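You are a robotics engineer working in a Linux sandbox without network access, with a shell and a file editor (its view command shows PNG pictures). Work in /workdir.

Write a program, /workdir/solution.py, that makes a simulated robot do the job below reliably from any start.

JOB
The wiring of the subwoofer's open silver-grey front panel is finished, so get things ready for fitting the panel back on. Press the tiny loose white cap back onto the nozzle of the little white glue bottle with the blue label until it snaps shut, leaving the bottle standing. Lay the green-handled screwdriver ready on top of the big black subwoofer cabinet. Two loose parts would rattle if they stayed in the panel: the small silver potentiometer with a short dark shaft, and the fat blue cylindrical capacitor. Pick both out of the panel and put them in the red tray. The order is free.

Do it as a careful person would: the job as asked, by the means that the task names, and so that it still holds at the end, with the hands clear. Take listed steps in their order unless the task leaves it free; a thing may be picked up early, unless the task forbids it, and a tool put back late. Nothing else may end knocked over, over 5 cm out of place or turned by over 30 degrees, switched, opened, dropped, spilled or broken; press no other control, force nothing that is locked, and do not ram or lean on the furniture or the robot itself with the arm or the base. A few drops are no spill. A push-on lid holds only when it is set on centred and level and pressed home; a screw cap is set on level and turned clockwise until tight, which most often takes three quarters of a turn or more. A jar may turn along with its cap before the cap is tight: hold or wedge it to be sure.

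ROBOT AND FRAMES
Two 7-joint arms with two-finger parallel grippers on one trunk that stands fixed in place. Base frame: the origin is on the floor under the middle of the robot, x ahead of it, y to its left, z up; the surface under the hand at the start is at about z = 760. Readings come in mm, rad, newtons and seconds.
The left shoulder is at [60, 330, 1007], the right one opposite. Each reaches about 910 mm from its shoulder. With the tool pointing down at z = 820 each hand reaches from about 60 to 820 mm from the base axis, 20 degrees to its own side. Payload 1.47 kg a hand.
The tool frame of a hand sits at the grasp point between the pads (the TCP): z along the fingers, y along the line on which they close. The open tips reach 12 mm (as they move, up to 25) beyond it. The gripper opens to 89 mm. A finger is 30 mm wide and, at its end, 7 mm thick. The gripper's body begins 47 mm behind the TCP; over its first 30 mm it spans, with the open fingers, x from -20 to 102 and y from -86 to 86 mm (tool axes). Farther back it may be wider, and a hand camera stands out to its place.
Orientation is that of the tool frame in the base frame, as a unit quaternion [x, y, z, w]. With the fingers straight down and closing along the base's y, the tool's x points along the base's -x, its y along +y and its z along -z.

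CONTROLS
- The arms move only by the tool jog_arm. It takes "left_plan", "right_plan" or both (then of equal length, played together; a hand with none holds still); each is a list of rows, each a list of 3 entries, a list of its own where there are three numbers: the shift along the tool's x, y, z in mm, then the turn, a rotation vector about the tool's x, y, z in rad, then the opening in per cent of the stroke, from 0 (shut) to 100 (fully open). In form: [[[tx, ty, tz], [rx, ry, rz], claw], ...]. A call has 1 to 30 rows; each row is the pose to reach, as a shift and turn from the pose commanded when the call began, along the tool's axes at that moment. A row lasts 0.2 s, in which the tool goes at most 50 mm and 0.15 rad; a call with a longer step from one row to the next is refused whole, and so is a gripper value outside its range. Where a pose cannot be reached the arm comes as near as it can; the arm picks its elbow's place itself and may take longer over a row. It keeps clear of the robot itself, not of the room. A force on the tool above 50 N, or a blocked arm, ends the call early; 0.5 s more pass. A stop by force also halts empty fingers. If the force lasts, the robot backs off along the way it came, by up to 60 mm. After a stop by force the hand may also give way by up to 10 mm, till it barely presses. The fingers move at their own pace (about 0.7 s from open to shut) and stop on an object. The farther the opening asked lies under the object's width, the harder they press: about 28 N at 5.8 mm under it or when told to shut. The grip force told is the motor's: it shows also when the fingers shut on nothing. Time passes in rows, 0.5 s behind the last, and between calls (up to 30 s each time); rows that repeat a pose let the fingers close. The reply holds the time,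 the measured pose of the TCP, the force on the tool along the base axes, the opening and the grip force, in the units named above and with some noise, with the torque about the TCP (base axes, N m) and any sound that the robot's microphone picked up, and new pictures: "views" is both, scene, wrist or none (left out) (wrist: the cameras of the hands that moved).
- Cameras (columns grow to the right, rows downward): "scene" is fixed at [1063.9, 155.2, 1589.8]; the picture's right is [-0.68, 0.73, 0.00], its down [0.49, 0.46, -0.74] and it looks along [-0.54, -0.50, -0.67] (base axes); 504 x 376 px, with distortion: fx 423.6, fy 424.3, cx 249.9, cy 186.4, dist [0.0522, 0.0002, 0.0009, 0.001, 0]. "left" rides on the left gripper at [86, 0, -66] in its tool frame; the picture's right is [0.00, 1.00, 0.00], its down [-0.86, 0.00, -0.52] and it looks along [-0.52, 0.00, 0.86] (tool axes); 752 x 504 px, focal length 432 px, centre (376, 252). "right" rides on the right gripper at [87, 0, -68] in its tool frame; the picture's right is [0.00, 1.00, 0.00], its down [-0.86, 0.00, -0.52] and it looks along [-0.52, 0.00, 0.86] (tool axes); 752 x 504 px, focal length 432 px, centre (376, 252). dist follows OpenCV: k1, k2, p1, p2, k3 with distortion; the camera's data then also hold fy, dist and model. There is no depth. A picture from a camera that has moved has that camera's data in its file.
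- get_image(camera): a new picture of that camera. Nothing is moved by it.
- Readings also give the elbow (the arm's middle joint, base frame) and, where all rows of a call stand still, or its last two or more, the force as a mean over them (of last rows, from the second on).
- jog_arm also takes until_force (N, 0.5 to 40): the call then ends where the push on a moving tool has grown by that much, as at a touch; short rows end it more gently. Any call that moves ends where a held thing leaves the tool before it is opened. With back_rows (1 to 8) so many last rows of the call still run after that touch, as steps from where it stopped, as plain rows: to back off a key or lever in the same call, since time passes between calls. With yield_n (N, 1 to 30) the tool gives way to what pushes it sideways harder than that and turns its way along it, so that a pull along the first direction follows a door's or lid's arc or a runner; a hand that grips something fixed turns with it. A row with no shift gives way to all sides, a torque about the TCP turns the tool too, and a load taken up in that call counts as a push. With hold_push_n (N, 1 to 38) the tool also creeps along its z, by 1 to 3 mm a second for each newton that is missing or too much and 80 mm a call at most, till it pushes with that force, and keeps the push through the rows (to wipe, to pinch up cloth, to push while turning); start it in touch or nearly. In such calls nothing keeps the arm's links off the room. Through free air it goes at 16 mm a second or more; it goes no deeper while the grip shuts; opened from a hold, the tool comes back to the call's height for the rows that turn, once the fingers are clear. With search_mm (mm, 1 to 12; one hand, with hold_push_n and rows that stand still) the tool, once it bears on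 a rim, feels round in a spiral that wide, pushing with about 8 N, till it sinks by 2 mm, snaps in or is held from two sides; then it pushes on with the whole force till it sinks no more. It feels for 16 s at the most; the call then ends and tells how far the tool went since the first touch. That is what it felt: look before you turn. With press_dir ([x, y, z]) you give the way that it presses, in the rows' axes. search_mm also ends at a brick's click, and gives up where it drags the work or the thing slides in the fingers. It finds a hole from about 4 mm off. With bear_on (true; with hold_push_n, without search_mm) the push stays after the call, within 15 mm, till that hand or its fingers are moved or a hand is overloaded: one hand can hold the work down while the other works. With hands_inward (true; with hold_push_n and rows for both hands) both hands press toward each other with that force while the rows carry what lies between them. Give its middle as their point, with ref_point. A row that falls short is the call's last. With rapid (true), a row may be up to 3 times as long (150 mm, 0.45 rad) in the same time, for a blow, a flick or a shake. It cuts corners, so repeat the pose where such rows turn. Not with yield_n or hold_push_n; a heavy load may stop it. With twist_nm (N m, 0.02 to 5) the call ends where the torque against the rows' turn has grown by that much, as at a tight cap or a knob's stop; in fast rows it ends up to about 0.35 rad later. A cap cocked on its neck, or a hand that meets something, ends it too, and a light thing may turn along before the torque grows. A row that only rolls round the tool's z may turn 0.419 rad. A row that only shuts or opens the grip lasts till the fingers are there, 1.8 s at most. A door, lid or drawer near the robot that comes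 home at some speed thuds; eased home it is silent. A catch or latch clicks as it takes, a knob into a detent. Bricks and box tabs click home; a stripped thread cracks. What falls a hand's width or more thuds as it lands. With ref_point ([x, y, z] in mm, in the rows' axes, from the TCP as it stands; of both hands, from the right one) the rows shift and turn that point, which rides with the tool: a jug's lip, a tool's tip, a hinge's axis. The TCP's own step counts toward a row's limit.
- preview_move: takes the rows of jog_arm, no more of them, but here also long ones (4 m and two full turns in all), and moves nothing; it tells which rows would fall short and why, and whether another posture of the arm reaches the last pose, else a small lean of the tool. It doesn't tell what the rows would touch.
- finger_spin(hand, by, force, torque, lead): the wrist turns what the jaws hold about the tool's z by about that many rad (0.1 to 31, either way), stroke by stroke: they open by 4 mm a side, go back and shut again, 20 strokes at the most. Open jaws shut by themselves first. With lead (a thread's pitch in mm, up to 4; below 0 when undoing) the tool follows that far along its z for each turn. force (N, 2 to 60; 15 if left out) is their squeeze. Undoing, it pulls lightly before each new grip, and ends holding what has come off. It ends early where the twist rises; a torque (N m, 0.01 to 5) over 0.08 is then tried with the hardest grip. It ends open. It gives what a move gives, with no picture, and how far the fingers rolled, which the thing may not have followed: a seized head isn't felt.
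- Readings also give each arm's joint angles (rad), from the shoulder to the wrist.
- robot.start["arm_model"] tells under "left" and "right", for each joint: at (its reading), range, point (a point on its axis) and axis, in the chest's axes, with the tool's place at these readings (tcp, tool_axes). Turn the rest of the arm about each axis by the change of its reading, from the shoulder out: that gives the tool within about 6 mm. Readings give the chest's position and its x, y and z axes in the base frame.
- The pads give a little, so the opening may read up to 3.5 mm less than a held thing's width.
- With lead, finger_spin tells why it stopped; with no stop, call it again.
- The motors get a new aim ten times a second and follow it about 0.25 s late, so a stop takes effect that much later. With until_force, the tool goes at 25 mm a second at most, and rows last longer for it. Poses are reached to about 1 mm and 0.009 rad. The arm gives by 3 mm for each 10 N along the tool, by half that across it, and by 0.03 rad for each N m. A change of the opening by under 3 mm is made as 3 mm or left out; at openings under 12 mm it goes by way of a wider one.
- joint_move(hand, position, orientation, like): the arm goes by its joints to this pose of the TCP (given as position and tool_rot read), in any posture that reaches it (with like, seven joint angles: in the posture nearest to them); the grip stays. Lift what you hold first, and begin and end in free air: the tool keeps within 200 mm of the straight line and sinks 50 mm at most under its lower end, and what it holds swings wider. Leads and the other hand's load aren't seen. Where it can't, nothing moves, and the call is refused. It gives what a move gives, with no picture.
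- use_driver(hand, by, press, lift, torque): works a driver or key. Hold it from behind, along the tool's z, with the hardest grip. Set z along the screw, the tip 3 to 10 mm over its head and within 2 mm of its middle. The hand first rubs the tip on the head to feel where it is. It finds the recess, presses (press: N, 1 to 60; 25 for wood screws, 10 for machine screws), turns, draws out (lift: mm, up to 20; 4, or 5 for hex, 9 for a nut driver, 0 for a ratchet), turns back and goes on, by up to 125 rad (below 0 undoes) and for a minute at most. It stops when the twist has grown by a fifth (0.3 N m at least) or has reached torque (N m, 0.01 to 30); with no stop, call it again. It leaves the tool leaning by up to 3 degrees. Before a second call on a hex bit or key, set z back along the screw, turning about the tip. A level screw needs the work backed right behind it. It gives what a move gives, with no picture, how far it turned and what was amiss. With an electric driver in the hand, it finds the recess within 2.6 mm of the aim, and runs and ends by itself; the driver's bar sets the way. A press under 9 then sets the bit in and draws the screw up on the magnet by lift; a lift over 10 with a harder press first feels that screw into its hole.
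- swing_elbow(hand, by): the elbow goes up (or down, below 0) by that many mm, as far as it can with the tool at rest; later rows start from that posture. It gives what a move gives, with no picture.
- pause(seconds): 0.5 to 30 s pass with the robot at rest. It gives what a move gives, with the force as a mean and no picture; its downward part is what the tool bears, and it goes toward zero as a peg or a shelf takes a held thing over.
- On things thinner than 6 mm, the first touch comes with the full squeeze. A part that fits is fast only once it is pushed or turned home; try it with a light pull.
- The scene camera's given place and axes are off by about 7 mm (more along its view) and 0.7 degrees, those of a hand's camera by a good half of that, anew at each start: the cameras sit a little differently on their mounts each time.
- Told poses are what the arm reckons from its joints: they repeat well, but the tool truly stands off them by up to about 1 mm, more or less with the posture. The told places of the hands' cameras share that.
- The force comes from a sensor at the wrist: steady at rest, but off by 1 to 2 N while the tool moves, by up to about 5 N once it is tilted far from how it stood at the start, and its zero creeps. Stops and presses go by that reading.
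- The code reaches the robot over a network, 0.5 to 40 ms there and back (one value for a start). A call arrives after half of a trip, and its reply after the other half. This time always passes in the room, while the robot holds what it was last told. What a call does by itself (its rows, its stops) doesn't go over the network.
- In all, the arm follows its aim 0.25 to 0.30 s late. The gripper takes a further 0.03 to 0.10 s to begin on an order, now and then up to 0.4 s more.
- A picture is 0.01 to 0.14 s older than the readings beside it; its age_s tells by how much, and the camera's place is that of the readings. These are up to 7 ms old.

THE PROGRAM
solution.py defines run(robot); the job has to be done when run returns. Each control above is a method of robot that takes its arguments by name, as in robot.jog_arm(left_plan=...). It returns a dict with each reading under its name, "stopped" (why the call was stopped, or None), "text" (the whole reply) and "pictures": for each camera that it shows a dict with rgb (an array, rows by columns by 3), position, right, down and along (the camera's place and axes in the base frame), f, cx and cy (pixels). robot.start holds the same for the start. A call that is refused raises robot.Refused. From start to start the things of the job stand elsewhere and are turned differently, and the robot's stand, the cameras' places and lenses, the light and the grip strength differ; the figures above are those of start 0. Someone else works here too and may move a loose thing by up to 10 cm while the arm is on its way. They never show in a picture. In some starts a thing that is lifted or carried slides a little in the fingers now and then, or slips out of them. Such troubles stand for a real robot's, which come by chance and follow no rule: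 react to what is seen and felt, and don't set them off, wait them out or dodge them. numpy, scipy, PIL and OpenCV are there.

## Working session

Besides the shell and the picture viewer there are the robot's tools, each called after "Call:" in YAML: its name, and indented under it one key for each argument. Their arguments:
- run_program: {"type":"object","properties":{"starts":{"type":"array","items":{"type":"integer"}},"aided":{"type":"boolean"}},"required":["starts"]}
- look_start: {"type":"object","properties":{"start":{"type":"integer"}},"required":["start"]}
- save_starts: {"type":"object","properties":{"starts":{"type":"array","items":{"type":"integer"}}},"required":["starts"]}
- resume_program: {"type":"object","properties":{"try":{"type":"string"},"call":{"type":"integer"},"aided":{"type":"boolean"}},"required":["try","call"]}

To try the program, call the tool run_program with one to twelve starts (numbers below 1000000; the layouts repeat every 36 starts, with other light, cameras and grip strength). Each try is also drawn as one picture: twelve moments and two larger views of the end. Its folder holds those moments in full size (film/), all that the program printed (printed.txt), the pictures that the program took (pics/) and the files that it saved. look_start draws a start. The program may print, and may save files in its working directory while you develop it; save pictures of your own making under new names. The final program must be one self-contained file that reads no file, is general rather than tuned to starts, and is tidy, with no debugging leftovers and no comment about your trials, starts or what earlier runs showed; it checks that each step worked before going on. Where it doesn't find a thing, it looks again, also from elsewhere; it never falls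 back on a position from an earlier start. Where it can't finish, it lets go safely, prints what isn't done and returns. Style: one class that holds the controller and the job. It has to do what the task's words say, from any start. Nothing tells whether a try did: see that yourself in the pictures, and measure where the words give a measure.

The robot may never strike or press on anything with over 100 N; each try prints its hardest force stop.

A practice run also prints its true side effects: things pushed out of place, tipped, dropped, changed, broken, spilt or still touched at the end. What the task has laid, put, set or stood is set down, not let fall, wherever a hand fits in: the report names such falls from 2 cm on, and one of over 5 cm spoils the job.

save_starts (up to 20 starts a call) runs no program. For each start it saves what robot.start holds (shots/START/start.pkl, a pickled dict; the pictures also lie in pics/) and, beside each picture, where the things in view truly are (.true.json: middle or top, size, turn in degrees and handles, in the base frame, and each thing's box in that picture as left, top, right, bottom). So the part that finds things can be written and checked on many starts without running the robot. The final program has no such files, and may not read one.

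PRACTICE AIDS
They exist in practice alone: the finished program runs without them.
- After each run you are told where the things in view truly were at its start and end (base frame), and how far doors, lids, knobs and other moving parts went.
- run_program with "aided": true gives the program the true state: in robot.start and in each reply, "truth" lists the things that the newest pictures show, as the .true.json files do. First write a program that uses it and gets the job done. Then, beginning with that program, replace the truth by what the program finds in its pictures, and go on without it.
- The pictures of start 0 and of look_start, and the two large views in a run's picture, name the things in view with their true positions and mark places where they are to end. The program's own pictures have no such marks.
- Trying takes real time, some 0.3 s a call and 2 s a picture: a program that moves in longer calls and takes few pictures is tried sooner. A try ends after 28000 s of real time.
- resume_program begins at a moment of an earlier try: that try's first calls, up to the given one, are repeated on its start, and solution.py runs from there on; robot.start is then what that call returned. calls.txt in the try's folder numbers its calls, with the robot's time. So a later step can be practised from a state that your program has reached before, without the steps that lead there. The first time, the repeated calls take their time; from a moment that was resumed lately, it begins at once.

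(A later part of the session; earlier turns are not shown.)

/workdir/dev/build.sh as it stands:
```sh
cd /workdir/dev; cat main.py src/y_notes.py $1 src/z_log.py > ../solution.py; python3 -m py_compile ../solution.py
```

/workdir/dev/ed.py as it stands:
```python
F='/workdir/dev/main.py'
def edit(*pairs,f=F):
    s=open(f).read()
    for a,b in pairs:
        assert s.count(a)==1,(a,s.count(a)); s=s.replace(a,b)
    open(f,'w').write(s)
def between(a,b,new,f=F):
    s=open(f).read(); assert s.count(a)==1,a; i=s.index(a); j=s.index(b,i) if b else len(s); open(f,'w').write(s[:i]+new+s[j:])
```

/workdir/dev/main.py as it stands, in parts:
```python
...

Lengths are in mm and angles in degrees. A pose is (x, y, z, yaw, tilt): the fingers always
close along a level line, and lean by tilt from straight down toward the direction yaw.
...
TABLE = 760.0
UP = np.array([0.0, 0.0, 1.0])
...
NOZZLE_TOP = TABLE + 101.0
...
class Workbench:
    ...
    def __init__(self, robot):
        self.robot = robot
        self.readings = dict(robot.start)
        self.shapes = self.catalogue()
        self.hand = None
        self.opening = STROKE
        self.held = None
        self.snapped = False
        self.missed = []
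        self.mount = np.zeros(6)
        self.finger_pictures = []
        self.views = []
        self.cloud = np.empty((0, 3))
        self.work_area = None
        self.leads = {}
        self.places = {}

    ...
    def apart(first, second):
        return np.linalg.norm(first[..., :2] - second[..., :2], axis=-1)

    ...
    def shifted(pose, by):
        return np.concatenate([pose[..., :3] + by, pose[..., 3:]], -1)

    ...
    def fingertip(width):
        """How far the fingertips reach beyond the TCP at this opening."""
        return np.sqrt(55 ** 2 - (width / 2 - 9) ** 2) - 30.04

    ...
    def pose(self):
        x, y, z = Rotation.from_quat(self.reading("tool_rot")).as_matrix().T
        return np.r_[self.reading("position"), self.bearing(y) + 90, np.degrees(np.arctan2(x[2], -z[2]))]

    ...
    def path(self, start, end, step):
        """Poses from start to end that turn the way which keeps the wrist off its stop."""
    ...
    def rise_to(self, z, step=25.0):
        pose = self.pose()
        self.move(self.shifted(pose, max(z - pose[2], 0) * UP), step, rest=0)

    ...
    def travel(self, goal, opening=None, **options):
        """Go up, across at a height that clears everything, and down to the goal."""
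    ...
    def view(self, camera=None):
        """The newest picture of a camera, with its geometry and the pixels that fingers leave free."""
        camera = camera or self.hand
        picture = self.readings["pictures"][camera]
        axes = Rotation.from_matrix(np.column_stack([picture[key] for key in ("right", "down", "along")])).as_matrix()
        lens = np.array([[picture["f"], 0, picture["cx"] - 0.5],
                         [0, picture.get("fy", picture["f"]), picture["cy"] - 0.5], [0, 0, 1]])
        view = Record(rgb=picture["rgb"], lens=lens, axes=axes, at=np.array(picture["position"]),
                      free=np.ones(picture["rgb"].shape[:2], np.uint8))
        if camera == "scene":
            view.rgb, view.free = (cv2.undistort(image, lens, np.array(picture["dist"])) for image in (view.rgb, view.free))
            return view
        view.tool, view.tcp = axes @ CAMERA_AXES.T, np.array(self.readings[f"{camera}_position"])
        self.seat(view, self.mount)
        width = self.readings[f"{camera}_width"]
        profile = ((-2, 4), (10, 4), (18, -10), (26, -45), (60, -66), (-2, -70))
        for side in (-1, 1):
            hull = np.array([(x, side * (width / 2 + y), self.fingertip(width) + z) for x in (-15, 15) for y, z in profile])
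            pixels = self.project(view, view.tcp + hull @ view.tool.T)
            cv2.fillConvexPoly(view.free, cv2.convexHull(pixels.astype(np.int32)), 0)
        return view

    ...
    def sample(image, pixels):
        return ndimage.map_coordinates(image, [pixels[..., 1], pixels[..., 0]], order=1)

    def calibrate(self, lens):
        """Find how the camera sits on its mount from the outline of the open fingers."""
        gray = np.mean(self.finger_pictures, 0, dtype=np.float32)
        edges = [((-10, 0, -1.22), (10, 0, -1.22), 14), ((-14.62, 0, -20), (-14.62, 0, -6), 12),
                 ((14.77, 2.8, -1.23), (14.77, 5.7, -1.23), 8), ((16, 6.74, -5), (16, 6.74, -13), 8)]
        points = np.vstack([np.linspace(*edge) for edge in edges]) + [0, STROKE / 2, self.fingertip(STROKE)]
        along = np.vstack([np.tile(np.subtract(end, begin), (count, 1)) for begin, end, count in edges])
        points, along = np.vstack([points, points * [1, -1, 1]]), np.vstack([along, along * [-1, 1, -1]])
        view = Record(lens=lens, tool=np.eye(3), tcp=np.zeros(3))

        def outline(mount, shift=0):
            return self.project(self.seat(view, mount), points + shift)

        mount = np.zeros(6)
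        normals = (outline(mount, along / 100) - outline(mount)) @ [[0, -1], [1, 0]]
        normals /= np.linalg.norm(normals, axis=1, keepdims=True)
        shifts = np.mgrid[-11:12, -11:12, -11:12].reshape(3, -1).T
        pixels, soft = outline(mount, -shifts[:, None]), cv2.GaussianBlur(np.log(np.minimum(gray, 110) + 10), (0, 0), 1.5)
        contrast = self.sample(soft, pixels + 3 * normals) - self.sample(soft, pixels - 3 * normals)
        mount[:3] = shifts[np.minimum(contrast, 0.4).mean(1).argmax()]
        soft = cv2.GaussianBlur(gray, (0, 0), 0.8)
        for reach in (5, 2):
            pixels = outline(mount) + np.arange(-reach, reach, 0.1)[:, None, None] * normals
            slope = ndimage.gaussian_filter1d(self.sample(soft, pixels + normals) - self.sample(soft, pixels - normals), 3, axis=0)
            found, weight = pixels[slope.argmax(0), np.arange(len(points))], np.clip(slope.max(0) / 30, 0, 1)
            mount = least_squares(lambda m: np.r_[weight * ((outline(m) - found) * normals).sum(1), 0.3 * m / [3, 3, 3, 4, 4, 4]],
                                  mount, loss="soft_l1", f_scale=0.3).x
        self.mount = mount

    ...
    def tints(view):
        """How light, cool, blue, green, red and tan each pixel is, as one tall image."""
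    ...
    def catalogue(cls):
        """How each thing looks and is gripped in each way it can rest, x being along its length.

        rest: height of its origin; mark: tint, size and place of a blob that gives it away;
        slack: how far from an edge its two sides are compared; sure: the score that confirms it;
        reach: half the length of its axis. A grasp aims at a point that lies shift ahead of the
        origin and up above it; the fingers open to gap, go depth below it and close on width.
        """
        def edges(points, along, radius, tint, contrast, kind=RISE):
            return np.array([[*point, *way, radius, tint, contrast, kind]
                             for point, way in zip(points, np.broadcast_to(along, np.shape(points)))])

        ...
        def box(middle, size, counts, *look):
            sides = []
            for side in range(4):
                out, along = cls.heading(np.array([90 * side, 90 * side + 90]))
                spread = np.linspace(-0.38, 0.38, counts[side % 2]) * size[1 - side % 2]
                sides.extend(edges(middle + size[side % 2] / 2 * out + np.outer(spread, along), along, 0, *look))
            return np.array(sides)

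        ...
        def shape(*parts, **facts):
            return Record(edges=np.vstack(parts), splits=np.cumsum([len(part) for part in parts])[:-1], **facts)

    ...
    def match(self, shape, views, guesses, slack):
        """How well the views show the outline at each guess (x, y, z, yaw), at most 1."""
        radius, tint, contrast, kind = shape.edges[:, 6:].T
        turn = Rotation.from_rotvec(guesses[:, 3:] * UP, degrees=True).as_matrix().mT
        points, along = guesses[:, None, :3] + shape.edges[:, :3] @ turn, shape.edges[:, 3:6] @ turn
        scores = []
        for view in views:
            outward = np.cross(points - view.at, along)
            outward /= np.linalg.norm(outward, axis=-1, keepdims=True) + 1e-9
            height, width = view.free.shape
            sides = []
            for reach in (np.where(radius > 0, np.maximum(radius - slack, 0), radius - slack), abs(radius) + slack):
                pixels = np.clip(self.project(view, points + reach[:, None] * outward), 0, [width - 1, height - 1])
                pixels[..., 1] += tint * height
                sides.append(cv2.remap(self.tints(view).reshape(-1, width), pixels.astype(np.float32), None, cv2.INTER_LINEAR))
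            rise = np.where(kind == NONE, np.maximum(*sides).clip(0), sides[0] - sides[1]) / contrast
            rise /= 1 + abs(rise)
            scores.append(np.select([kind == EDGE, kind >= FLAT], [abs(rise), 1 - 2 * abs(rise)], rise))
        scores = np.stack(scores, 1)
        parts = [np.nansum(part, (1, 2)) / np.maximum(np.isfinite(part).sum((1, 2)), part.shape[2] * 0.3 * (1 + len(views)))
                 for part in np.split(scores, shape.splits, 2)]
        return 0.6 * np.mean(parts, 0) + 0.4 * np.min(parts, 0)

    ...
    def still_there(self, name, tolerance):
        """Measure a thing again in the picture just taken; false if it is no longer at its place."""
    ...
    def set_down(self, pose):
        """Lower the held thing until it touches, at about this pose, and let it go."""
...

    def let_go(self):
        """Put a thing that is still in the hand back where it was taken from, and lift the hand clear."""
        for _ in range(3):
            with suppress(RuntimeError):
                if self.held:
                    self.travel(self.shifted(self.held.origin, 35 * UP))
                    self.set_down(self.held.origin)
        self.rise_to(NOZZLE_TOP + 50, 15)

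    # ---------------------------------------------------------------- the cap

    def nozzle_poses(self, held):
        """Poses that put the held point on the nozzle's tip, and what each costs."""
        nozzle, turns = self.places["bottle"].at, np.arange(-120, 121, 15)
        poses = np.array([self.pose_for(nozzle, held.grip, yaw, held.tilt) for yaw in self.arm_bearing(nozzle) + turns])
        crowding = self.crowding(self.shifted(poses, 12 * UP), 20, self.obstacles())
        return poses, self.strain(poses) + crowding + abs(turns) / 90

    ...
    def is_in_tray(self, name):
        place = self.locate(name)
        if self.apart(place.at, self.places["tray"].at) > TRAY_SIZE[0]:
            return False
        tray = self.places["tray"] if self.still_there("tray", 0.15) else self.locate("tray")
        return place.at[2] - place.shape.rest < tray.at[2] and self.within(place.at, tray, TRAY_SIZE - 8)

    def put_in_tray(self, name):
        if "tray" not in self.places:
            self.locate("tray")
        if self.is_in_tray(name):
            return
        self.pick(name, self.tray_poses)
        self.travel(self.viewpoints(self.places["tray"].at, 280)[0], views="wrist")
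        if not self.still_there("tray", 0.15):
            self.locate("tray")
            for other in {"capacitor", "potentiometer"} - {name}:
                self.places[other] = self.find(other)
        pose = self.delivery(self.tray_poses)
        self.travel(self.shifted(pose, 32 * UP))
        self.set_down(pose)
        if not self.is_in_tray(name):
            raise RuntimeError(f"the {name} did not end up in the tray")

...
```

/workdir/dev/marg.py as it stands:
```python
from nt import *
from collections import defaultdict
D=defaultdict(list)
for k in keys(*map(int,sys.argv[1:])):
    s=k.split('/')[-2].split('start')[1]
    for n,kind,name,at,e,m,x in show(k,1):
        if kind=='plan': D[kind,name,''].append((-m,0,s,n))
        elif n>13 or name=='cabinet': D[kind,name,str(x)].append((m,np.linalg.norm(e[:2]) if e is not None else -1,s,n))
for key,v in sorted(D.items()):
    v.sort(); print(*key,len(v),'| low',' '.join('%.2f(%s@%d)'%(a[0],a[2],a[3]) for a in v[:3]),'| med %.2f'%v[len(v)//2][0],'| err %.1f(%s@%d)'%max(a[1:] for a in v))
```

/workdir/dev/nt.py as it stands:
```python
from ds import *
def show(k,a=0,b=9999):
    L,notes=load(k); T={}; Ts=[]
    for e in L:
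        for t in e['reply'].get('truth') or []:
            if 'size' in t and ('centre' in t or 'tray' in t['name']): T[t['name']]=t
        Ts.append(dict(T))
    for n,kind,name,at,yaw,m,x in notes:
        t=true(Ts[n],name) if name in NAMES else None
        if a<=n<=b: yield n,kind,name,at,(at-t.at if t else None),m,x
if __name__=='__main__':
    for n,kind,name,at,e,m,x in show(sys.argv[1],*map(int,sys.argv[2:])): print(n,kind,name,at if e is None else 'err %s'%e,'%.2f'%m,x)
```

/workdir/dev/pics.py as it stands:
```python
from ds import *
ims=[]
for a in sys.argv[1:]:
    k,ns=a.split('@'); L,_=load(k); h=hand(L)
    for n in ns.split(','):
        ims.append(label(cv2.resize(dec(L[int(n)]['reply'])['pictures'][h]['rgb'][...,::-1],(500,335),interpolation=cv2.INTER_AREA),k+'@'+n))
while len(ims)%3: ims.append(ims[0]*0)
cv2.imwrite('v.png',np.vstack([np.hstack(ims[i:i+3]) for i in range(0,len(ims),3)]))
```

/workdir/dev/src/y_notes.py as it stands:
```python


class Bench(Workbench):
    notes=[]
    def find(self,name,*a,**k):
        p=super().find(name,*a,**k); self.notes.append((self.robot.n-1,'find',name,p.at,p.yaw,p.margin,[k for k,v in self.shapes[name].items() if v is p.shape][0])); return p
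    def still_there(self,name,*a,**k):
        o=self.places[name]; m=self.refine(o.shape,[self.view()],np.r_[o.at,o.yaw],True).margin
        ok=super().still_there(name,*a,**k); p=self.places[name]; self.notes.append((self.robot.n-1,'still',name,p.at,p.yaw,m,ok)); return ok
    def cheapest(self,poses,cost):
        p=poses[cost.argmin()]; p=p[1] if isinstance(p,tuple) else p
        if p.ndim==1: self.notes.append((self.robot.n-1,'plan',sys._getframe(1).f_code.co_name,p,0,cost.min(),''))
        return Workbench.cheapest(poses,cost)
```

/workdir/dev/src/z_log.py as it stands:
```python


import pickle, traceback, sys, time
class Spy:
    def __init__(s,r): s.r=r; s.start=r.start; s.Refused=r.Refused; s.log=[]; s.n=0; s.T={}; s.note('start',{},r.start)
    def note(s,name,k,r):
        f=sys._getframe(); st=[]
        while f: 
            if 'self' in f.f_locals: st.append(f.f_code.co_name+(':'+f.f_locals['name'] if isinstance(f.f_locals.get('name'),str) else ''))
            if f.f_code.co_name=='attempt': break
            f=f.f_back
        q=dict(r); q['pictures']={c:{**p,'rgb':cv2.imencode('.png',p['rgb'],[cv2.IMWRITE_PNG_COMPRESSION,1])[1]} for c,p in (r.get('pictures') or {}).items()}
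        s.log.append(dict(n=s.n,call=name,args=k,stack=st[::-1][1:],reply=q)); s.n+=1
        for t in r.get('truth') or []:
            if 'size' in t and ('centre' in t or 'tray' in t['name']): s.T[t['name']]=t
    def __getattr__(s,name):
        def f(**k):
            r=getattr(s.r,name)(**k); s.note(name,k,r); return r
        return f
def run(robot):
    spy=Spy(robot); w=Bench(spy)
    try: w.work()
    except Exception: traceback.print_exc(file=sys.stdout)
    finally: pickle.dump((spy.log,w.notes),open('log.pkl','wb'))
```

```bash
cd /workdir/dev; python3 marg.py 17 | cut -c1-150; python3 ana.py 17 | sed -E 's/(pot|C|sd|cap) slid@[0-9]+ \[[^]]*\](; )?//g' | cut -c1-250
```

```text
find bottle capped 6 | low 0.15(8@82) 0.16(19@71) 0.16(10@74) | med 0.18 | err 1.4(8@82)
find bottle open 23 | low -0.01(10@50) 0.01(8@46) 0.02(18@42) | med 0.10 | err 1.7(8@46)
find cabinet upright 8 | low -0.23(10@6) 0.10(19@6) 0.11(20@6) | med 0.12 | err 969.1(10@6)
find cap upright 16 | low -0.11(10@18) 0.10(18@29) 0.11(20@31) | med 0.13 | err 2.6(10@18)
find capacitor lying 22 | low 0.15(10@18) 0.18(20@148) 0.18(8@161) | med 0.18 | err 2.7(10@18)
find potentiometer upright 29 | low -0.15(8@182) -0.04(18@163) 0.05(8@126) | med 0.13 | err 2.6(10@18)
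find screwdriver lying 20 | low 0.07(10@18) 0.12(10@78) 0.13(10@87) | med 0.18 | err 3.3(10@103)
find tray upright 16 | low 0.04(8@182) 0.04(20@169) 0.06(20@165) | med 0.10 | err 3.9(8@182)
plan delivery  30 | low -504.37(8@35) -9.65(8@182) -9.04(10@162) | med -2.20 | err 0.0(8@182)
plan plan_grasp  49 | low -39.93(10@78) -32.85(18@139) -28.95(3@18) | med -12.39 | err 0.0(8@165)
still bottle False 5 | low -0.44(18@38) -0.32(3@42) -0.29(20@40) | med -0.29 | err 77.1(18@38)
still bottle True 6 | low -0.01(10@57) 0.16(18@48) 0.17(20@50) | med 0.18 | err 1.3(8@63)
still cap False 6 | low -0.65(19@20) -0.63(18@20) -0.43(20@20) | med -0.39 | err 63.4(19@20)
still cap True 7 | low 0.03(10@39) 0.05(8@31) 0.05(18@31) | med 0.06 | err 1.4(8@31)
still capacitor False 6 | low -0.56(20@142) -0.54(19@147) -0.54(8@156) | med -0.52 | err 92.8(19@147)
still capacitor True 6 | low 0.04(8@167) 0.09(3@154) 0.17(19@158) | med 0.18 | err 1.0(10@151)
still potentiometer False 6 | low -0.65(3@110) -0.58(20@105) -0.56(10@113) | med -0.55 | err 98.4(3@110)
still potentiometer True 6 | low -0.03(18@116) -0.01(8@132) -0.00(3@122) | med 0.01 | err 1.5(8@132)
still screwdriver False 6 | low -0.51(19@77) -0.48(8@88) -0.37(10@80) | med -0.22 | err 44.9(19@77)
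still screwdriver True 6 | low 0.11(10@89) 0.12(20@79) 0.15(3@85) | med 0.16 | err 2.6(8@95)
still tray False 6 | low -0.46(8@174) -0.32(19@165) -0.17(10@158) | med -0.06 | err 80.7(8@174)
still tray True 18 | low 0.06(3@129) 0.07(8@192) 0.09(20@135) | med 0.14 | err 4.0(20@124)
017_start3 l ++++ touch 1 F16@60 snap@60(16N); 
017_start8 l ++++ touch 1 F9@72 cap moved@38 [  0.   0. -87.]; cap moved@39 [ -1.   1. -34.]; snap@72(9N); 
017_start10 r ++++ touch 1 F13@65 snap@65(13N); 
017_start18 l ++++ touch 1 F8@55 snap@55(8N); 
017_start19 r ++++ touch 1 F15@62 snap@62(14N); 
017_start20 r ++++ touch 1 F13@57 snap@57(13N); 
```

```bash
cd /workdir/dev; python3 pics.py 17:10@48,49,50 17:8@44,45,46; python3 nt.py 17:10 44 58 | cut -c1-120
```

```text
46 still bottle err [-50.8  -5.9   0. ] -0.28 False
50 find bottle err [-0.4 -0.3  0. ] -0.01 open
55 find bottle err [ 0. -0.  0.] 0.14 open
55 plan delivery [ 657.3 -500.7  884.1  -15.9   20. ] 1.74 
57 still bottle err [ 0.3 -0.1  0. ] -0.01 True
```

View /workdir/dev/v.png

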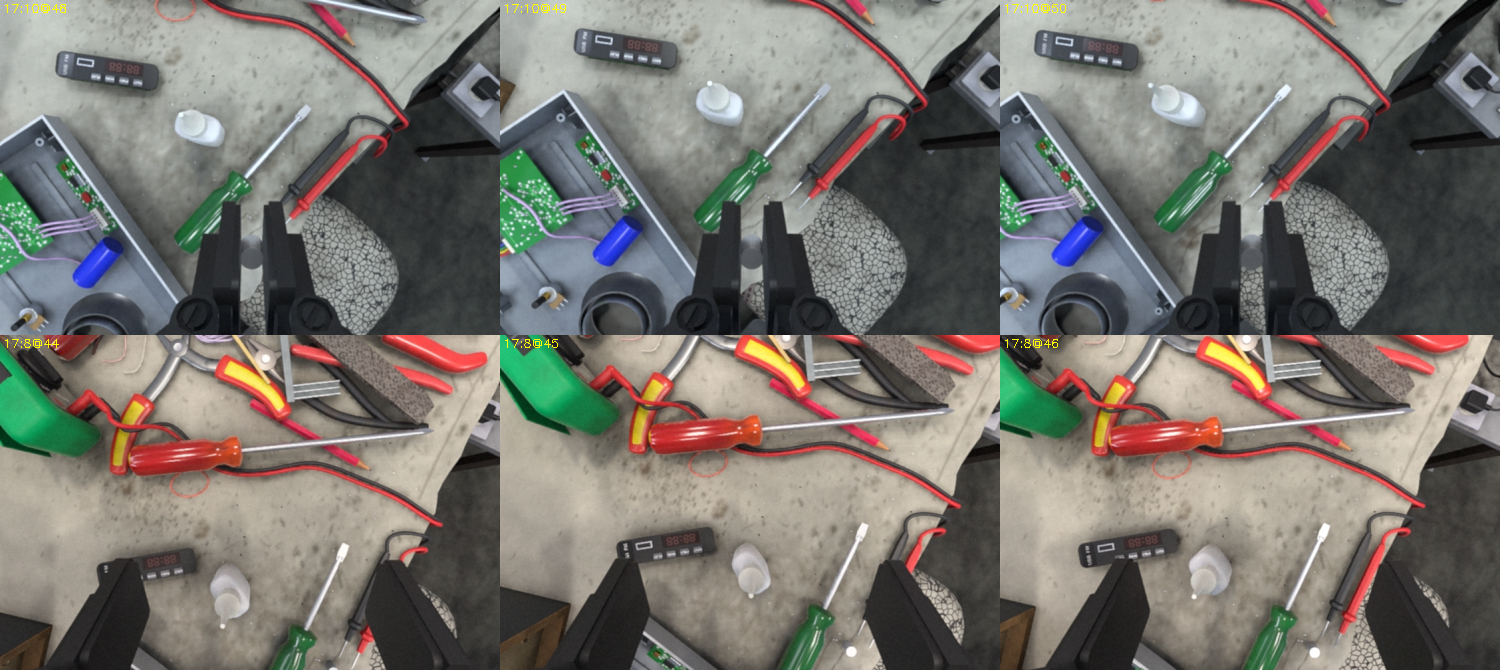

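```bash
cd /workdir/dev; cat > /tmp/e.py <<'E'
import sys; sys.path.insert(0,'/workdir/dev')
from ed import *
between('    def let_go(self):','    # ---------------------------------------------------------------- the cap','''    def let_go(self):
        """Set a held thing down where it was taken from, else right below, and lift the hand clear."""
        if self.held:
            with suppress(RuntimeError, self.robot.Refused):
                self.travel(self.shifted(self.held.origin, 35 * UP))
        if self.held:
            with suppress(RuntimeError, self.robot.Refused):
                self.set_down(self.shifted(self.pose(), (TABLE - self.pose()[2]) * UP))
        self.rise_to(NOZZLE_TOP + 50, 15)

''')
edit(('self.still_there("tray", 0.15) else','self.still_there("tray", 0.03) else'),
('if not self.still_there("tray", 0.15):','if not self.still_there("tray", 0.03):'),
('''        axes = Rotation.from_matrix(np.column_stack([picture[key] for key in ("right", "down", "along")])).as_matrix()
''','''        axes = np.column_stack([picture[key] for key in ("right", "down", "along")])
        axes = Rotation.from_matrix(axes).as_matrix()
'''),
('''            view.rgb, view.free = (cv2.undistort(image, lens, np.array(picture["dist"])) for image in (view.rgb, view.free))
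''','''            view.rgb = cv2.undistort(view.rgb, lens, np.array(picture["dist"]))
            view.free = cv2.undistort(view.free, lens, np.array(picture["dist"]))
'''),
('''            hull = np.array([(x, side * (width / 2 + y), self.fingertip(width) + z) for x in (-15, 15) for y, z in profile])
''','''            hull = np.array([(x, side * (width / 2 + y), self.fingertip(width) + z)
                             for x in (-15, 15) for y, z in profile])
'''),
('''        pixels, soft = outline(mount, -shifts[:, None]), cv2.GaussianBlur(np.log(np.minimum(gray, 110) + 10), (0, 0), 1.5)
''','''        pixels = outline(mount, -shifts[:, None])
        soft = cv2.GaussianBlur(np.log(np.minimum(gray, 110) + 10), (0, 0), 1.5)
'''),
('''            slope = ndimage.gaussian_filter1d(self.sample(soft, pixels + normals) - self.sample(soft, pixels - normals), 3, axis=0)
''','''            slope = self.sample(soft, pixels + normals) - self.sample(soft, pixels - normals)
            slope = ndimage.gaussian_filter1d(slope, 3, axis=0)
'''),
('''            mount = least_squares(lambda m: np.r_[weight * ((outline(m) - found) * normals).sum(1), 0.3 * m / [3, 3, 3, 4, 4, 4]],
                                  mount, loss="soft_l1", f_scale=0.3).x
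''','''            mount = least_squares(misfit, mount, loss="soft_l1", f_scale=0.3, args=(found, weight)).x
'''),
('''        mount = np.zeros(6)
        normals =''','''        def misfit(mount, found, weight):
            return np.r_[weight * ((outline(mount) - found) * normals).sum(1), 0.3 * mount / [3, 3, 3, 4, 4, 4]]

        mount = np.zeros(6)
        normals ='''),
('''            sides = []
            for reach in''','''            image, sides = self.tints(view).reshape(-1, width), []
            for reach in'''),
('''cv2.remap(self.tints(view).reshape(-1, width), pixels''','''cv2.remap(image, pixels'''),
('''        scores = np.stack(scores, 1)
        parts = [np.nansum(part, (1, 2)) / np.maximum(np.isfinite(part).sum((1, 2)), part.shape[2] * 0.3 * (1 + len(views)))
                 for part in np.split(scores, shape.splits, 2)]
''','''        parts = []
        for part in np.split(np.stack(scores, 1), shape.splits, 2):
            visible, needed = np.isfinite(part).sum((1, 2)), part.shape[2] * 0.3 * (1 + len(views))
            parts.append(np.nansum(part, (1, 2)) / np.maximum(visible, needed))
'''),
('''        A pose is (x, y, z, yaw, tilt)''' if False else '''        rest: height of its origin;''','''        An outline is made of parts that must all match, and a part of short edges. An edge with a
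        positive radius is the side of a rod; a negative one sets its two sides farther apart.
        rest: height of its origin;'''),
)
E
python3 /tmp/e.py; awk 'length>116{print FILENAME": "FNR": "length": "$0}' main.py; python3 -m pyflakes main.py 2>&1 | head; python3 -m py_compile main.py; cp main.py ../solution.py; cp main.py main_v2.py; wc -l main.py
```

```text
main.py: 404: 119:                 difference = cv2.absdiff(cv2.warpPerspective(detail, warp, size, borderValue=(0, 0, 0, 1)), details[0])
main.py: 559: 117:                 rod((-36, 0, 0), (12, 0, 0), 12.5, 8, GREEN, 0.06), rod((25, 0, 0), (29, 0, 0), 9.5, 2, GREEN, 0.06),
main.py: 560: 119:                 box((-1, 0, 0), (86, 16), (4, 0), GREEN, 0.06), rod((52, 0, 0), (110, 0, 0), 2.8, 8, LIGHT, 0.1, EDGE),
main.py: 567: 118:                 box(origin, CABINET_SIZE, (8, 12), LIGHT, 0.15, EDGE), ring((-130, 0, 0), 76, 16, LIGHT, 0.2, arc=75),
main.py: 569: 118:                 rest=CABINET_TOP - TABLE, mark=(LIGHT, 28, (-95, 0, 0)), turns=range(0, 360, 6), slack=12, sure=0.6)},
main.py: 616: 119:         scores = np.hstack([self.match(shape, self.views, batch, shape.slack) for batch in np.array_split(guesses, 8)])
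main.py: 692: 120:                  for radius, turns in ((0, [0]), (150, (90, 270, 0, 180)), (380, (90, 270, 45, 315))) for turn in turns]
main.py: 830: 120:         poses = np.array([self.pose_for(nozzle, held.grip, yaw, held.tilt) for yaw in self.arm_bearing(nozzle) + turns])
main.py: 947: 118:             spot = np.r_[(tray.at + side * self.heading(tray.yaw))[:2], TABLE + 3 + self.places[held.name].shape.rest]
python3.13: No module named pyflakes
1007 main.py
```

Call:
run_program:
  starts: [7200,14401,21602,28803,36004,43205,50406,57607,64808,72009,79210,86411]

```text
start 7200: the program ran to its end; ended at 274 s after 114 calls; force stops 0; side effects: none; picture: runs/018_start7200/film.png
truly, at the start (base frame, mm): instant glue bottle middle [559.0, -505.0, 811.0], turned 118.0 degrees; green screwdriver middle [500.0, -495.0, 774.0], turned -90.0 degrees; subwoofer cabinet middle [823.0, -276.0, 880.0], turned -78.0 degrees; loose potentiometer middle [556.0, -276.0, 783.0], turned -90.0 degrees; red scrap tray top [520.0, 20.0, 763.0], turned -90.0 degrees; blue capacitor middle [544.0, -357.0, 784.0], turned 0.0 degrees; red solder spool middle [542.0, -78.0, 800.0], turned 110.0 degrees; red scrap tray middle [520.0, 20.0, 772.0], turned -90.0 degrees
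truly, at the end (base frame, mm): instant glue bottle middle [559.0, -506.0, 811.0], turned 118.0 degrees; green screwdriver middle [861.0, -257.0, 1004.0], turned 14.0 degrees; subwoofer cabinet middle [823.0, -276.0, 880.0], turned -78.0 degrees; loose potentiometer middle [521.0, -4.0, 776.0], turned -179.0 degrees; red scrap tray top [520.0, 20.0, 763.0], turned -90.0 degrees; blue capacitor middle [521.0, 46.0, 775.0], turned 175.0 degrees; red scrap tray middle [520.0, 20.0, 772.0], turned -90.0 degrees; red solder spool middle [542.0, -78.0, 800.0], turned 110.0 degrees; speaker mains cord middle [597.0, -129.0, 716.0]; black key fob middle [631.0, 190.0, 764.0], turned -125.0 degrees; satellite speaker middle [740.0, 2.0, 836.0], turned 107.0 degrees; speaker switch middle [407.0, -64.0, 626.0], turned to -11.0 degrees (shut -11.0, open 11.0); speaker plug middle [400.0, -128.0, 618.0], turned -90.0 degrees; white speaker wire middle [773.0, -45.0, 776.0]; ribbon cable wire middle [657.0, -269.0, 831.0]; silver front panel middle [561.0, -317.0, 785.0], turned -105.0 degrees
truly, parts that move: speaker switch turns from -11 (shut) to 11 (open) degrees: -11 at the start, -11 to -11 on the way, -11 at the end

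start 14401: the program ran to its end; ended at 290 s after 120 calls; force stops 0; side effects: none; picture: runs/018_start14401/film.png
truly, at the start (base frame, mm): instant glue bottle middle [793.0, 65.0, 811.0], turned 138.0 degrees; green screwdriver middle [739.0, 39.0, 774.0], turned -45.0 degrees; subwoofer cabinet middle [812.0, 422.0, 880.0], turned -32.0 degrees; loose potentiometer middle [624.0, 234.0, 783.0], turned -45.0 degrees; red scrap tray top [389.0, 417.0, 763.0], turned -45.0 degrees; blue capacitor middle [672.0, 168.0, 784.0], turned 45.0 degrees
truly, at the end (base frame, mm): instant glue bottle middle [792.0, 66.0, 811.0], turned 137.0 degrees; green screwdriver middle [829.0, 462.0, 1004.0], turned 48.0 degrees; subwoofer cabinet middle [812.0, 422.0, 880.0], turned -32.0 degrees; loose potentiometer middle [373.0, 434.0, 776.0], turned -135.0 degrees; red scrap tray top [390.0, 418.0, 763.0], turned -45.0 degrees; blue capacitor middle [407.0, 404.0, 775.0], turned -133.0 degrees; red scrap tray middle [390.0, 418.0, 772.0], turned -45.0 degrees; red solder spool middle [474.0, 364.0, 800.0], turned 155.0 degrees; black key fob middle [347.0, 616.0, 764.0], turned -80.0 degrees; satellite speaker middle [557.0, 561.0, 836.0], turned 152.0 degrees; speaker mains cord middle [549.0, 366.0, 716.0]; white speaker wire middle [613.0, 550.0, 776.0]; black motorbike key middle [191.0, 658.0, 763.0], turned -45.0 degrees; speaker switch middle [368.0, 278.0, 626.0], turned to -11.0 degrees (shut -11.0, open 11.0); satellite speaker middle [600.0, 709.0, 836.0], turned 155.0 degrees; satellite speaker middle [508.0, 771.0, 836.0], turned 162.0 degrees
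truly, parts that move: speaker switch turns from -11 (shut) to 11 (open) degrees: -11 at the start, -11 to -11 on the way, -11 at the end

start 21602: the program ran to its end; ended at 303 s after 128 calls; force stops 0; side effects: none; picture: runs/018_start21602/film.png
truly, at the start (base frame, mm): instant glue bottle middle [585.0, -499.0, 811.0], turned -92.0 degrees; green screwdriver middle [500.0, -495.0, 774.0], turned -90.0 degrees; subwoofer cabinet middle [823.0, -276.0, 880.0], turned -78.0 degrees; loose potentiometer middle [556.0, -276.0, 783.0], turned -90.0 degrees; red scrap tray top [520.0, 20.0, 763.0], turned -90.0 degrees; blue capacitor middle [544.0, -357.0, 784.0], turned 0.0 degrees; glue cap middle [460.0, -470.0, 766.0], turned -90.0 degrees; red test probe middle [443.0, -531.0, 766.0], turned 90.0 degrees; black test probe middle [458.0, -536.0, 766.0], turned 90.0 degrees
truly, at the end (base frame, mm): instant glue bottle middle [587.0, -500.0, 811.0], turned -92.0 degrees; green screwdriver middle [867.0, -272.0, 1004.0], turned 13.0 degrees; subwoofer cabinet middle [823.0, -276.0, 880.0], turned -78.0 degrees; loose potentiometer middle [520.0, 45.0, 776.0], turned 3.0 degrees; red scrap tray top [520.0, 21.0, 763.0], turned -90.0 degrees; blue capacitor middle [523.0, -3.0, 775.0], turned -2.0 degrees; red solder spool middle [542.0, -78.0, 800.0], turned 110.0 degrees; red scrap tray middle [520.0, 21.0, 772.0], turned -90.0 degrees; satellite speaker middle [740.0, 3.0, 836.0], turned 107.0 degrees; speaker mains cord middle [597.0, -129.0, 716.0]; ribbon cable wire middle [657.0, -269.0, 831.0]; ribbon cable wire middle [659.0, -271.0, 831.0]; ribbon cable wire middle [660.0, -273.0, 832.0]; ribbon cable wire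 middle [661.0, -275.0, 833.0]; white speaker wire middle [773.0, -45.0, 776.0]; silver front panel middle [561.0, -317.0, 785.0], turned -105.0 degrees
truly, parts that move: speaker switch turns from -11 (shut) to 11 (open) degrees: -11 at the start, -11 to -11 on the way, -11 at the end

start 28803: the program ran to its end; ended at 276 s after 120 calls; force stops 0; side effects: none; picture: runs/018_start28803/film.png
truly, at the start (base frame, mm): instant glue bottle middle [777.0, 75.0, 811.0], turned -155.0 degrees; green screwdriver middle [739.0, 39.0, 774.0], turned -45.0 degrees; subwoofer cabinet middle [812.0, 422.0, 880.0], turned -32.0 degrees; loose potentiometer middle [624.0, 234.0, 783.0], turned -45.0 degrees; red scrap tray top [389.0, 417.0, 763.0], turned -45.0 degrees; blue capacitor middle [672.0, 168.0, 784.0], turned 45.0 degrees
truly, at the end (base frame, mm): instant glue bottle middle [778.0, 74.0, 811.0], turned -155.0 degrees; green screwdriver middle [827.0, 464.0, 1004.0], turned 48.0 degrees; subwoofer cabinet middle [812.0, 422.0, 880.0], turned -32.0 degrees; loose potentiometer middle [404.0, 404.0, 776.0], turned -132.0 degrees; red scrap tray top [389.0, 418.0, 763.0], turned -45.0 degrees; blue capacitor middle [371.0, 435.0, 775.0], turned -134.0 degrees; red scrap tray middle [389.0, 418.0, 772.0], turned -45.0 degrees; black key fob middle [347.0, 616.0, 764.0], turned -80.0 degrees; red solder spool middle [474.0, 364.0, 800.0], turned 155.0 degrees; satellite speaker middle [557.0, 561.0, 836.0], turned 152.0 degrees; speaker mains cord middle [549.0, 366.0, 716.0]; satellite speaker middle [508.0, 771.0, 836.0], turned 162.0 degrees; satellite speaker middle [600.0, 709.0, 836.0], turned 155.0 degrees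; speaker switch middle [368.0, 278.0, 626.0], turned to -11.0 degrees (shut -11.0, open 11.0); white speaker wire middle [657.0, 651.0, 767.0]; speaker plug middle [409.0, 228.0, 618.0], turned -45.0 degrees
truly, parts that move: speaker switch turns from -11 (shut) to 11 (open) degrees: -11 at the start, -11 to -11 on the way, -11 at the end

start 36004: the program ran to its end; ended at 271 s after 119 calls; force stops 0; side effects: none; picture: runs/018_start36004/film.png
truly, at the start (base frame, mm): instant glue bottle middle [660.0, -511.0, 811.0], turned 104.0 degrees; green screwdriver middle [600.0, -495.0, 774.0], turned -90.0 degrees; subwoofer cabinet middle [923.0, -276.0, 880.0], turned -78.0 degrees; loose potentiometer middle [656.0, -276.0, 783.0], turned -90.0 degrees; red scrap tray top [620.0, 20.0, 763.0], turned -90.0 degrees; blue capacitor middle [644.0, -357.0, 784.0], turned 0.0 degrees
truly, at the end (base frame, mm): instant glue bottle middle [660.0, -511.0, 811.0], turned 104.0 degrees; green screwdriver middle [939.0, -276.0, 1004.0], turned 2.0 degrees; subwoofer cabinet middle [923.0, -276.0, 880.0], turned -78.0 degrees; loose potentiometer middle [620.0, -2.0, 776.0], turned -104.0 degrees; red scrap tray top [620.0, 20.0, 763.0], turned -90.0 degrees; blue capacitor middle [620.0, 43.0, 775.0], turned 180.0 degrees; red solder spool middle [642.0, -78.0, 800.0], turned 110.0 degrees; red scrap tray middle [620.0, 20.0, 772.0], turned -90.0 degrees; speaker mains cord middle [697.0, -129.0, 716.0]; satellite speaker middle [840.0, 3.0, 836.0], turned 107.0 degrees; black key fob middle [731.0, 190.0, 764.0], turned -125.0 degrees; speaker switch middle [507.0, -64.0, 626.0], turned to -11.0 degrees (shut -11.0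, open 11.0); white speaker wire middle [873.0, -45.0, 776.0]; speaker plug middle [500.0, -128.0, 618.0], turned -90.0 degrees; silver front panel middle [661.0, -317.0, 785.0], turned -105.0 degrees; lilac wire middle [697.0, -334.0, 792.0]
truly, parts that move: speaker switch turns from -11 (shut) to 11 (open) degrees: -11 at the start, -11 to -11 on the way, -11 at the end

start 43205: the program ran to its end; ended at 396 s after 152 calls; force stops 0; side effects: none; picture: runs/018_start43205/film.png
truly, at the start (base frame, mm): instant glue bottle middle [427.0, -474.0, 811.0], turned 54.0 degrees; green screwdriver middle [350.0, -495.0, 774.0], turned -90.0 degrees; subwoofer cabinet middle [673.0, -276.0, 880.0], turned -78.0 degrees; loose potentiometer middle [406.0, -276.0, 783.0], turned -90.0 degrees; red scrap tray top [370.0, 20.0, 763.0], turned -90.0 degrees; blue capacitor middle [394.0, -357.0, 784.0], turned 0.0 degrees; red solder spool middle [392.0, -78.0, 800.0], turned 110.0 degrees; lilac signal wire middle [427.0, -366.0, 796.0]; lilac signal wire middle [432.0, -367.0, 796.0]; lilac signal wire middle [436.0, -368.0, 797.0]; red scrap tray middle [370.0, 20.0, 772.0], turned -90.0 degrees; ribbon cable wire middle [511.0, -275.0, 833.0]; ribbon cable wire middle [510.0, -273.0, 832.0]; ribbon cable wire middle [507.0, -269.0, 831.0]; ribbon cable wire middle [509.0, -271.0, 831.0]; lilac wire middle [447.0, -334.0, 792.0]
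truly, at the end (base frame, mm): instant glue bottle middle [428.0, -475.0, 811.0], turned 54.0 degrees; green screwdriver middle [713.0, -260.0, 1004.0], turned 13.0 degrees; subwoofer cabinet middle [673.0, -276.0, 880.0], turned -78.0 degrees; loose potentiometer middle [368.0, 43.0, 776.0], turned -92.0 degrees; red scrap tray top [370.0, 21.0, 763.0], turned -90.0 degrees; blue capacitor middle [371.0, -2.0, 774.0], turned 177.0 degrees; red solder spool middle [392.0, -78.0, 800.0], turned 110.0 degrees; red scrap tray middle [370.0, 21.0, 772.0], turned -90.0 degrees; speaker mains cord middle [447.0, -129.0, 716.0]; satellite speaker middle [590.0, 3.0, 836.0], turned 107.0 degrees; speaker switch middle [257.0, -64.0, 626.0], turned to -11.0 degrees (shut -11.0, open 11.0); black key fob middle [481.0, 190.0, 764.0], turned -125.0 degrees; speaker plug middle [250.0, -128.0, 618.0], turned -90.0 degrees; ribbon cable wire middle [507.0, -269.0, 831.0]; ribbon cable wire middle [509.0, -271.0, 831.0]; ribbon cable wire middle [510.0, -273.0, 832.0]
truly, parts that move: speaker switch turns from -11 (shut) to 11 (open) degrees: -11 at the start, -11 to -11 on the way, -11 at the end

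start 50406: the program ran to its end; ended at 277 s after 118 calls; force stops 0; side effects: none; picture: runs/018_start50406/film.png
truly, at the start (base frame, mm): instant glue bottle middle [797.0, 87.0, 811.0], turned 130.0 degrees; green screwdriver middle [739.0, 39.0, 774.0], turned -45.0 degrees; subwoofer cabinet middle [812.0, 422.0, 880.0], turned -32.0 degrees; loose potentiometer middle [624.0, 234.0, 783.0], turned -45.0 degrees; red scrap tray top [389.0, 417.0, 763.0], turned -45.0 degrees; blue capacitor middle [672.0, 168.0, 784.0], turned 45.0 degrees; red solder spool middle [474.0, 364.0, 800.0], turned 155.0 degrees
truly, at the end (base frame, mm): instant glue bottle middle [797.0, 87.0, 811.0], turned 130.0 degrees; green screwdriver middle [828.0, 462.0, 1004.0], turned 48.0 degrees; subwoofer cabinet middle [812.0, 422.0, 880.0], turned -32.0 degrees; loose potentiometer middle [370.0, 435.0, 776.0], turned -140.0 degrees; red scrap tray top [389.0, 417.0, 763.0], turned -45.0 degrees; blue capacitor middle [405.0, 402.0, 775.0], turned 50.0 degrees; red scrap tray middle [389.0, 417.0, 772.0], turned -45.0 degrees; red solder spool middle [474.0, 364.0, 800.0], turned 155.0 degrees; black key fob middle [347.0, 616.0, 764.0], turned -80.0 degrees; satellite speaker middle [557.0, 561.0, 836.0], turned 152.0 degrees; speaker mains cord middle [549.0, 366.0, 716.0]; white speaker wire middle [613.0, 550.0, 776.0]; black motorbike key middle [191.0, 658.0, 763.0], turned -45.0 degrees; speaker switch middle [368.0, 278.0, 626.0], turned to -11.0 degrees (shut -11.0, open 11.0); satellite speaker middle [600.0, 709.0, 836.0], turned 155.0 degrees; satellite speaker middle [508.0, 771.0, 836.0], turned 162.0 degrees
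truly, parts that move: speaker switch turns from -11 (shut) to 11 (open) degrees: -11 at the start, -11 to -11 on the way, -11 at the end

start 57607: the program ran to its end; ended at 282 s after 114 calls; force stops 0; side effects: none; picture: runs/018_start57607/film.png
truly, at the start (base frame, mm): instant glue bottle middle [750.0, 100.0, 811.0], turned 99.0 degrees; green screwdriver middle [704.0, 75.0, 774.0], turned -45.0 degrees; subwoofer cabinet middle [777.0, 457.0, 880.0], turned -32.0 degrees; loose potentiometer middle [588.0, 269.0, 783.0], turned -45.0 degrees; red scrap tray top [353.0, 453.0, 763.0], turned -45.0 degrees; blue capacitor middle [637.0, 204.0, 784.0], turned 45.0 degrees
truly, at the end (base frame, mm): instant glue bottle middle [751.0, 99.0, 811.0], turned 99.0 degrees; green screwdriver middle [794.0, 497.0, 1004.0], turned 57.0 degrees; subwoofer cabinet middle [777.0, 457.0, 880.0], turned -32.0 degrees; loose potentiometer middle [336.0, 472.0, 776.0], turned -135.0 degrees; red scrap tray top [354.0, 453.0, 763.0], turned -45.0 degrees; blue capacitor middle [373.0, 435.0, 774.0], turned -135.0 degrees; red solder spool middle [438.0, 399.0, 800.0], turned 155.0 degrees; red scrap tray middle [354.0, 453.0, 772.0], turned -45.0 degrees; speaker mains cord middle [513.0, 402.0, 716.0]; satellite speaker middle [521.0, 596.0, 836.0], turned 152.0 degrees; ribbon cable wire middle [655.0, 345.0, 831.0]; ribbon cable wire middle [657.0, 345.0, 831.0]; ribbon cable wire middle [660.0, 345.0, 832.0]; ribbon cable wire middle [662.0, 344.0, 833.0]; silver front panel middle [620.0, 244.0, 785.0], turned -60.0 degrees; white speaker wire middle [578.0, 585.0, 776.0]
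truly, parts that move: speaker switch turns from -11 (shut) to 11 (open) degrees: -11 at the start, -11 to -11 on the way, -11 at the end

start 64808: the program ran to its end; ended at 273 s after 118 calls; force stops 0; side effects: none; picture: runs/018_start64808/film.png
truly, at the start (base frame, mm): instant glue bottle middle [798.0, 88.0, 811.0], turned -163.0 degrees; green screwdriver middle [739.0, 39.0, 774.0], turned -45.0 degrees; subwoofer cabinet middle [812.0, 422.0, 880.0], turned -33.0 degrees; loose potentiometer middle [624.0, 233.0, 783.0], turned -45.0 degrees; red scrap tray top [389.0, 417.0, 763.0], turned -45.0 degrees; blue capacitor middle [672.0, 168.0, 784.0], turned 45.0 degrees
truly, at the end (base frame, mm): instant glue bottle middle [799.0, 88.0, 811.0], turned -163.0 degrees; green screwdriver middle [827.0, 462.0, 1004.0], turned 47.0 degrees; subwoofer cabinet middle [812.0, 422.0, 880.0], turned -33.0 degrees; loose potentiometer middle [368.0, 435.0, 776.0], turned -133.0 degrees; red scrap tray top [390.0, 417.0, 763.0], turned -45.0 degrees; blue capacitor middle [404.0, 401.0, 775.0], turned 79.0 degrees; red solder spool middle [474.0, 363.0, 800.0], turned 155.0 degrees; red scrap tray middle [390.0, 417.0, 772.0], turned -45.0 degrees; speaker mains cord middle [549.0, 366.0, 716.0]; satellite speaker middle [557.0, 561.0, 836.0], turned 152.0 degrees; silver front panel middle [656.0, 208.0, 785.0], turned -60.0 degrees; white speaker wire middle [614.0, 550.0, 776.0]; speaker switch middle [368.0, 278.0, 626.0], turned to -11.0 degrees (shut -11.0, open 11.0); black key fob middle [347.0, 615.0, 764.0], turned -80.0 degrees; speaker plug middle [409.0, 228.0, 618.0], turned -45.0 degrees; white speaker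 wire middle [693.0, 560.0, 770.0]
truly, parts that move: speaker switch turns from -11 (shut) to 11 (open) degrees: -11 at the start, -11 to -11 on the way, -11 at the end

start 72009: the program ran to its end; ended at 290 s after 122 calls; force stops 0; side effects: none; picture: runs/018_start72009/film.png
truly, at the start (base frame, mm): instant glue bottle middle [776.0, 77.0, 811.0], turned 23.0 degrees; green screwdriver middle [739.0, 39.0, 774.0], turned -45.0 degrees; subwoofer cabinet middle [812.0, 422.0, 880.0], turned -32.0 degrees; loose potentiometer middle [624.0, 234.0, 783.0], turned -45.0 degrees; red scrap tray top [389.0, 417.0, 763.0], turned -45.0 degrees; blue capacitor middle [672.0, 168.0, 784.0], turned 45.0 degrees
truly, at the end (base frame, mm): instant glue bottle middle [774.0, 78.0, 811.0], turned 23.0 degrees; green screwdriver middle [827.0, 465.0, 1004.0], turned 48.0 degrees; subwoofer cabinet middle [812.0, 422.0, 880.0], turned -32.0 degrees; loose potentiometer middle [405.0, 404.0, 776.0], turned -133.0 degrees; red scrap tray top [389.0, 417.0, 763.0], turned -45.0 degrees; blue capacitor middle [371.0, 437.0, 775.0], turned -133.0 degrees; red solder spool middle [474.0, 364.0, 800.0], turned 155.0 degrees; red scrap tray middle [389.0, 417.0, 772.0], turned -45.0 degrees; satellite speaker middle [557.0, 561.0, 836.0], turned 152.0 degrees; speaker mains cord middle [549.0, 366.0, 716.0]; white speaker wire middle [613.0, 550.0, 776.0]; speaker switch middle [368.0, 278.0, 626.0], turned to -11.0 degrees (shut -11.0, open 11.0); silver front panel middle [656.0, 208.0, 785.0], turned -60.0 degrees; speaker plug middle [409.0, 228.0, 618.0], turned -45.0 degrees
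truly, parts that move: speaker switch turns from -11 (shut) to 11 (open) degrees: -11 at the start, -11 to -11 on the way, -11 at the end

start 79210: the program ran to its end; ended at 1059 s after 448 calls; force stops 0; side effects: none; picture: runs/018_start79210/film.png
truly, at the start (base frame, mm): instant glue bottle middle [655.0, -500.0, 811.0], turned 29.0 degrees; green screwdriver middle [600.0, -495.0, 774.0], turned -90.0 degrees; subwoofer cabinet middle [923.0, -276.0, 880.0], turned -78.0 degrees; loose potentiometer middle [656.0, -276.0, 783.0], turned -90.0 degrees; red scrap tray top [620.0, 20.0, 763.0], turned -90.0 degrees; blue capacitor middle [644.0, -357.0, 784.0], turned 0.0 degrees; red solder spool middle [642.0, -78.0, 800.0], turned 110.0 degrees
truly, at the end (base frame, mm): instant glue bottle middle [655.0, -500.0, 811.0], turned 29.0 degrees; green screwdriver middle [937.0, -273.0, 1004.0], turned 2.0 degrees; subwoofer cabinet middle [923.0, -276.0, 880.0], turned -78.0 degrees; loose potentiometer middle [623.0, -3.0, 776.0], turned 180.0 degrees; red scrap tray top [620.0, 20.0, 763.0], turned -90.0 degrees; blue capacitor middle [623.0, 48.0, 775.0], turned 179.0 degrees; dark tweezers middle [843.0, -770.0, 782.0], turned -51.0 degrees; pink toothbrush middle [801.0, -753.0, 778.0], turned -162.0 degrees; dried glue lump middle [835.0, -719.0, 762.0], turned -70.0 degrees; wooden stick middle [771.0, -708.0, 771.0], turned -30.0 degrees; flat screwdriver middle [863.0, -748.0, 774.0], turned -113.0 degrees; white wire offcut middle [851.0, -656.0, 761.0]; lilac wire hank middle [788.0, -729.0, 763.0], turned -125.0 degrees; multimeter dial middle [896.0, -604.0, 799.0], turned to -0.0 degrees (shut -50.0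, open 50.0); pink wire offcut middle [870.0, -660.0, 761.0]; wire stripper middle [774.0, -677.0, 766.0], turned -48.0 degrees
truly, parts that move: black pincers handle turns from -4 (shut) to 22 (open) degrees: 0 at the start, 0 to 0 on the way, 0 at the end; wire stripper handle turns from -62 (shut) to 4 (open) degrees: 0 at the start, 0 to 0 on the way, 0 at the end; multimeter dial turns from -50 (shut) to 50 (open) degrees: -0 at the start, -0 to -0 on the way, -0 at the end; red iron switch turns from -11 (shut) to 11 (open) degrees: -11 at the start, -11 to -11 on the way, -11 at the end; long-nose pliers handle turns from 0 (shut) to 22 (open) degrees: 0 at the start, 0 to 0 on the way, 0 at the end; speaker switch turns from -11 (shut) to 11 (open) degrees: -11 at the start, -11 to -11 on the way, -11 at the end
cap on the glue bottle: the cap slipped out of the fingers
cap on the glue bottle: the hand did not get through
cap on the glue bottle: the hand did not get through
cap on the glue bottle: the hand did not get through
cap on the glue bottle: the cap was not found
Not done: cap on the glue bottle

start 86411: the program ran to its end; ended at 269 s after 111 calls; force stops 0; side effects: none; picture: runs/018_start86411/film.png
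truly, at the start (base frame, mm): instant glue bottle middle [599.0, -552.0, 811.0], turned -135.0 degrees; green screwdriver middle [550.0, -545.0, 774.0], turned -90.0 degrees; subwoofer cabinet middle [873.0, -326.0, 880.0], turned -78.0 degrees; loose potentiometer middle [606.0, -326.0, 783.0], turned -90.0 degrees; red scrap tray top [570.0, -30.0, 763.0], turned -90.0 degrees; blue capacitor middle [594.0, -407.0, 784.0], turned 0.0 degrees; glue cap middle [510.0, -520.0, 766.0], turned -90.0 degrees
truly, at the end (base frame, mm): instant glue bottle middle [600.0, -552.0, 811.0], turned -134.0 degrees; green screwdriver middle [903.0, -318.0, 1004.0], turned 2.0 degrees; subwoofer cabinet middle [873.0, -326.0, 880.0], turned -78.0 degrees; loose potentiometer middle [572.0, -53.0, 776.0], turned -180.0 degrees; red scrap tray top [570.0, -30.0, 763.0], turned -90.0 degrees; blue capacitor middle [572.0, -4.0, 774.0], turned 180.0 degrees; red scrap tray middle [570.0, -30.0, 772.0], turned -90.0 degrees; red solder spool middle [592.0, -128.0, 800.0], turned 110.0 degrees; speaker mains cord middle [647.0, -179.0, 716.0]; black key fob middle [681.0, 139.0, 764.0], turned -125.0 degrees; satellite speaker middle [790.0, -48.0, 836.0], turned 107.0 degrees; speaker switch middle [457.0, -114.0, 626.0], turned to -11.0 degrees (shut -11.0, open 11.0); speaker plug middle [450.0, -178.0, 618.0], turned -90.0 degrees; white speaker wire middle [823.0, -95.0, 776.0]; black motorbike key middle [600.0, 280.0, 763.0], turned -90.0 degrees; silver front panel middle [611.0, -367.0, 785.0], turned -105.0 degrees
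truly, parts that move: speaker switch turns from -11 (shut) to 11 (open) degrees: -11 at the start, -11 to -11 on the way, -11 at the end
```

```bash
cd /workdir/dev; sh build.sh; sed -n 18,50p ../runs/018_start79210/calls.txt | cut -c1-200
```

```text
18 45.7 s jog_arm
19 51.4 s jog_arm
20 53.4 s jog_arm
21 54.9 s jog_arm
22 58.6 s jog_arm
23 60.1 s jog_arm
24 62.5 s jog_arm
25 63.9 s jog_arm
26 66.0 s jog_arm
27 67.3 s jog_arm
28 68.6 s jog_arm
29 70.0 s jog_arm
30 71.5 s jog_arm
31 73.0 s jog_arm
32 76.7 s jog_arm
33 78.0 s jog_arm
34 80.0 s jog_arm
35 82.1 s jog_arm
36 85.5 s jog_arm
37 86.2 s jog_arm
38 87.9 s jog_arm
39 89.2 s jog_arm
40 90.8 s jog_arm
41 92.3 s jog_arm
42 96.0 s jog_arm
43 97.3 s jog_arm
44 98.8 s jog_arm
45 100.6 s jog_arm
46 103.9 s jog_arm
47 105.2 s jog_arm
48 107.1 s jog_arm
49 109.3 s jog_arm
50 114.1 s jog_arm
```

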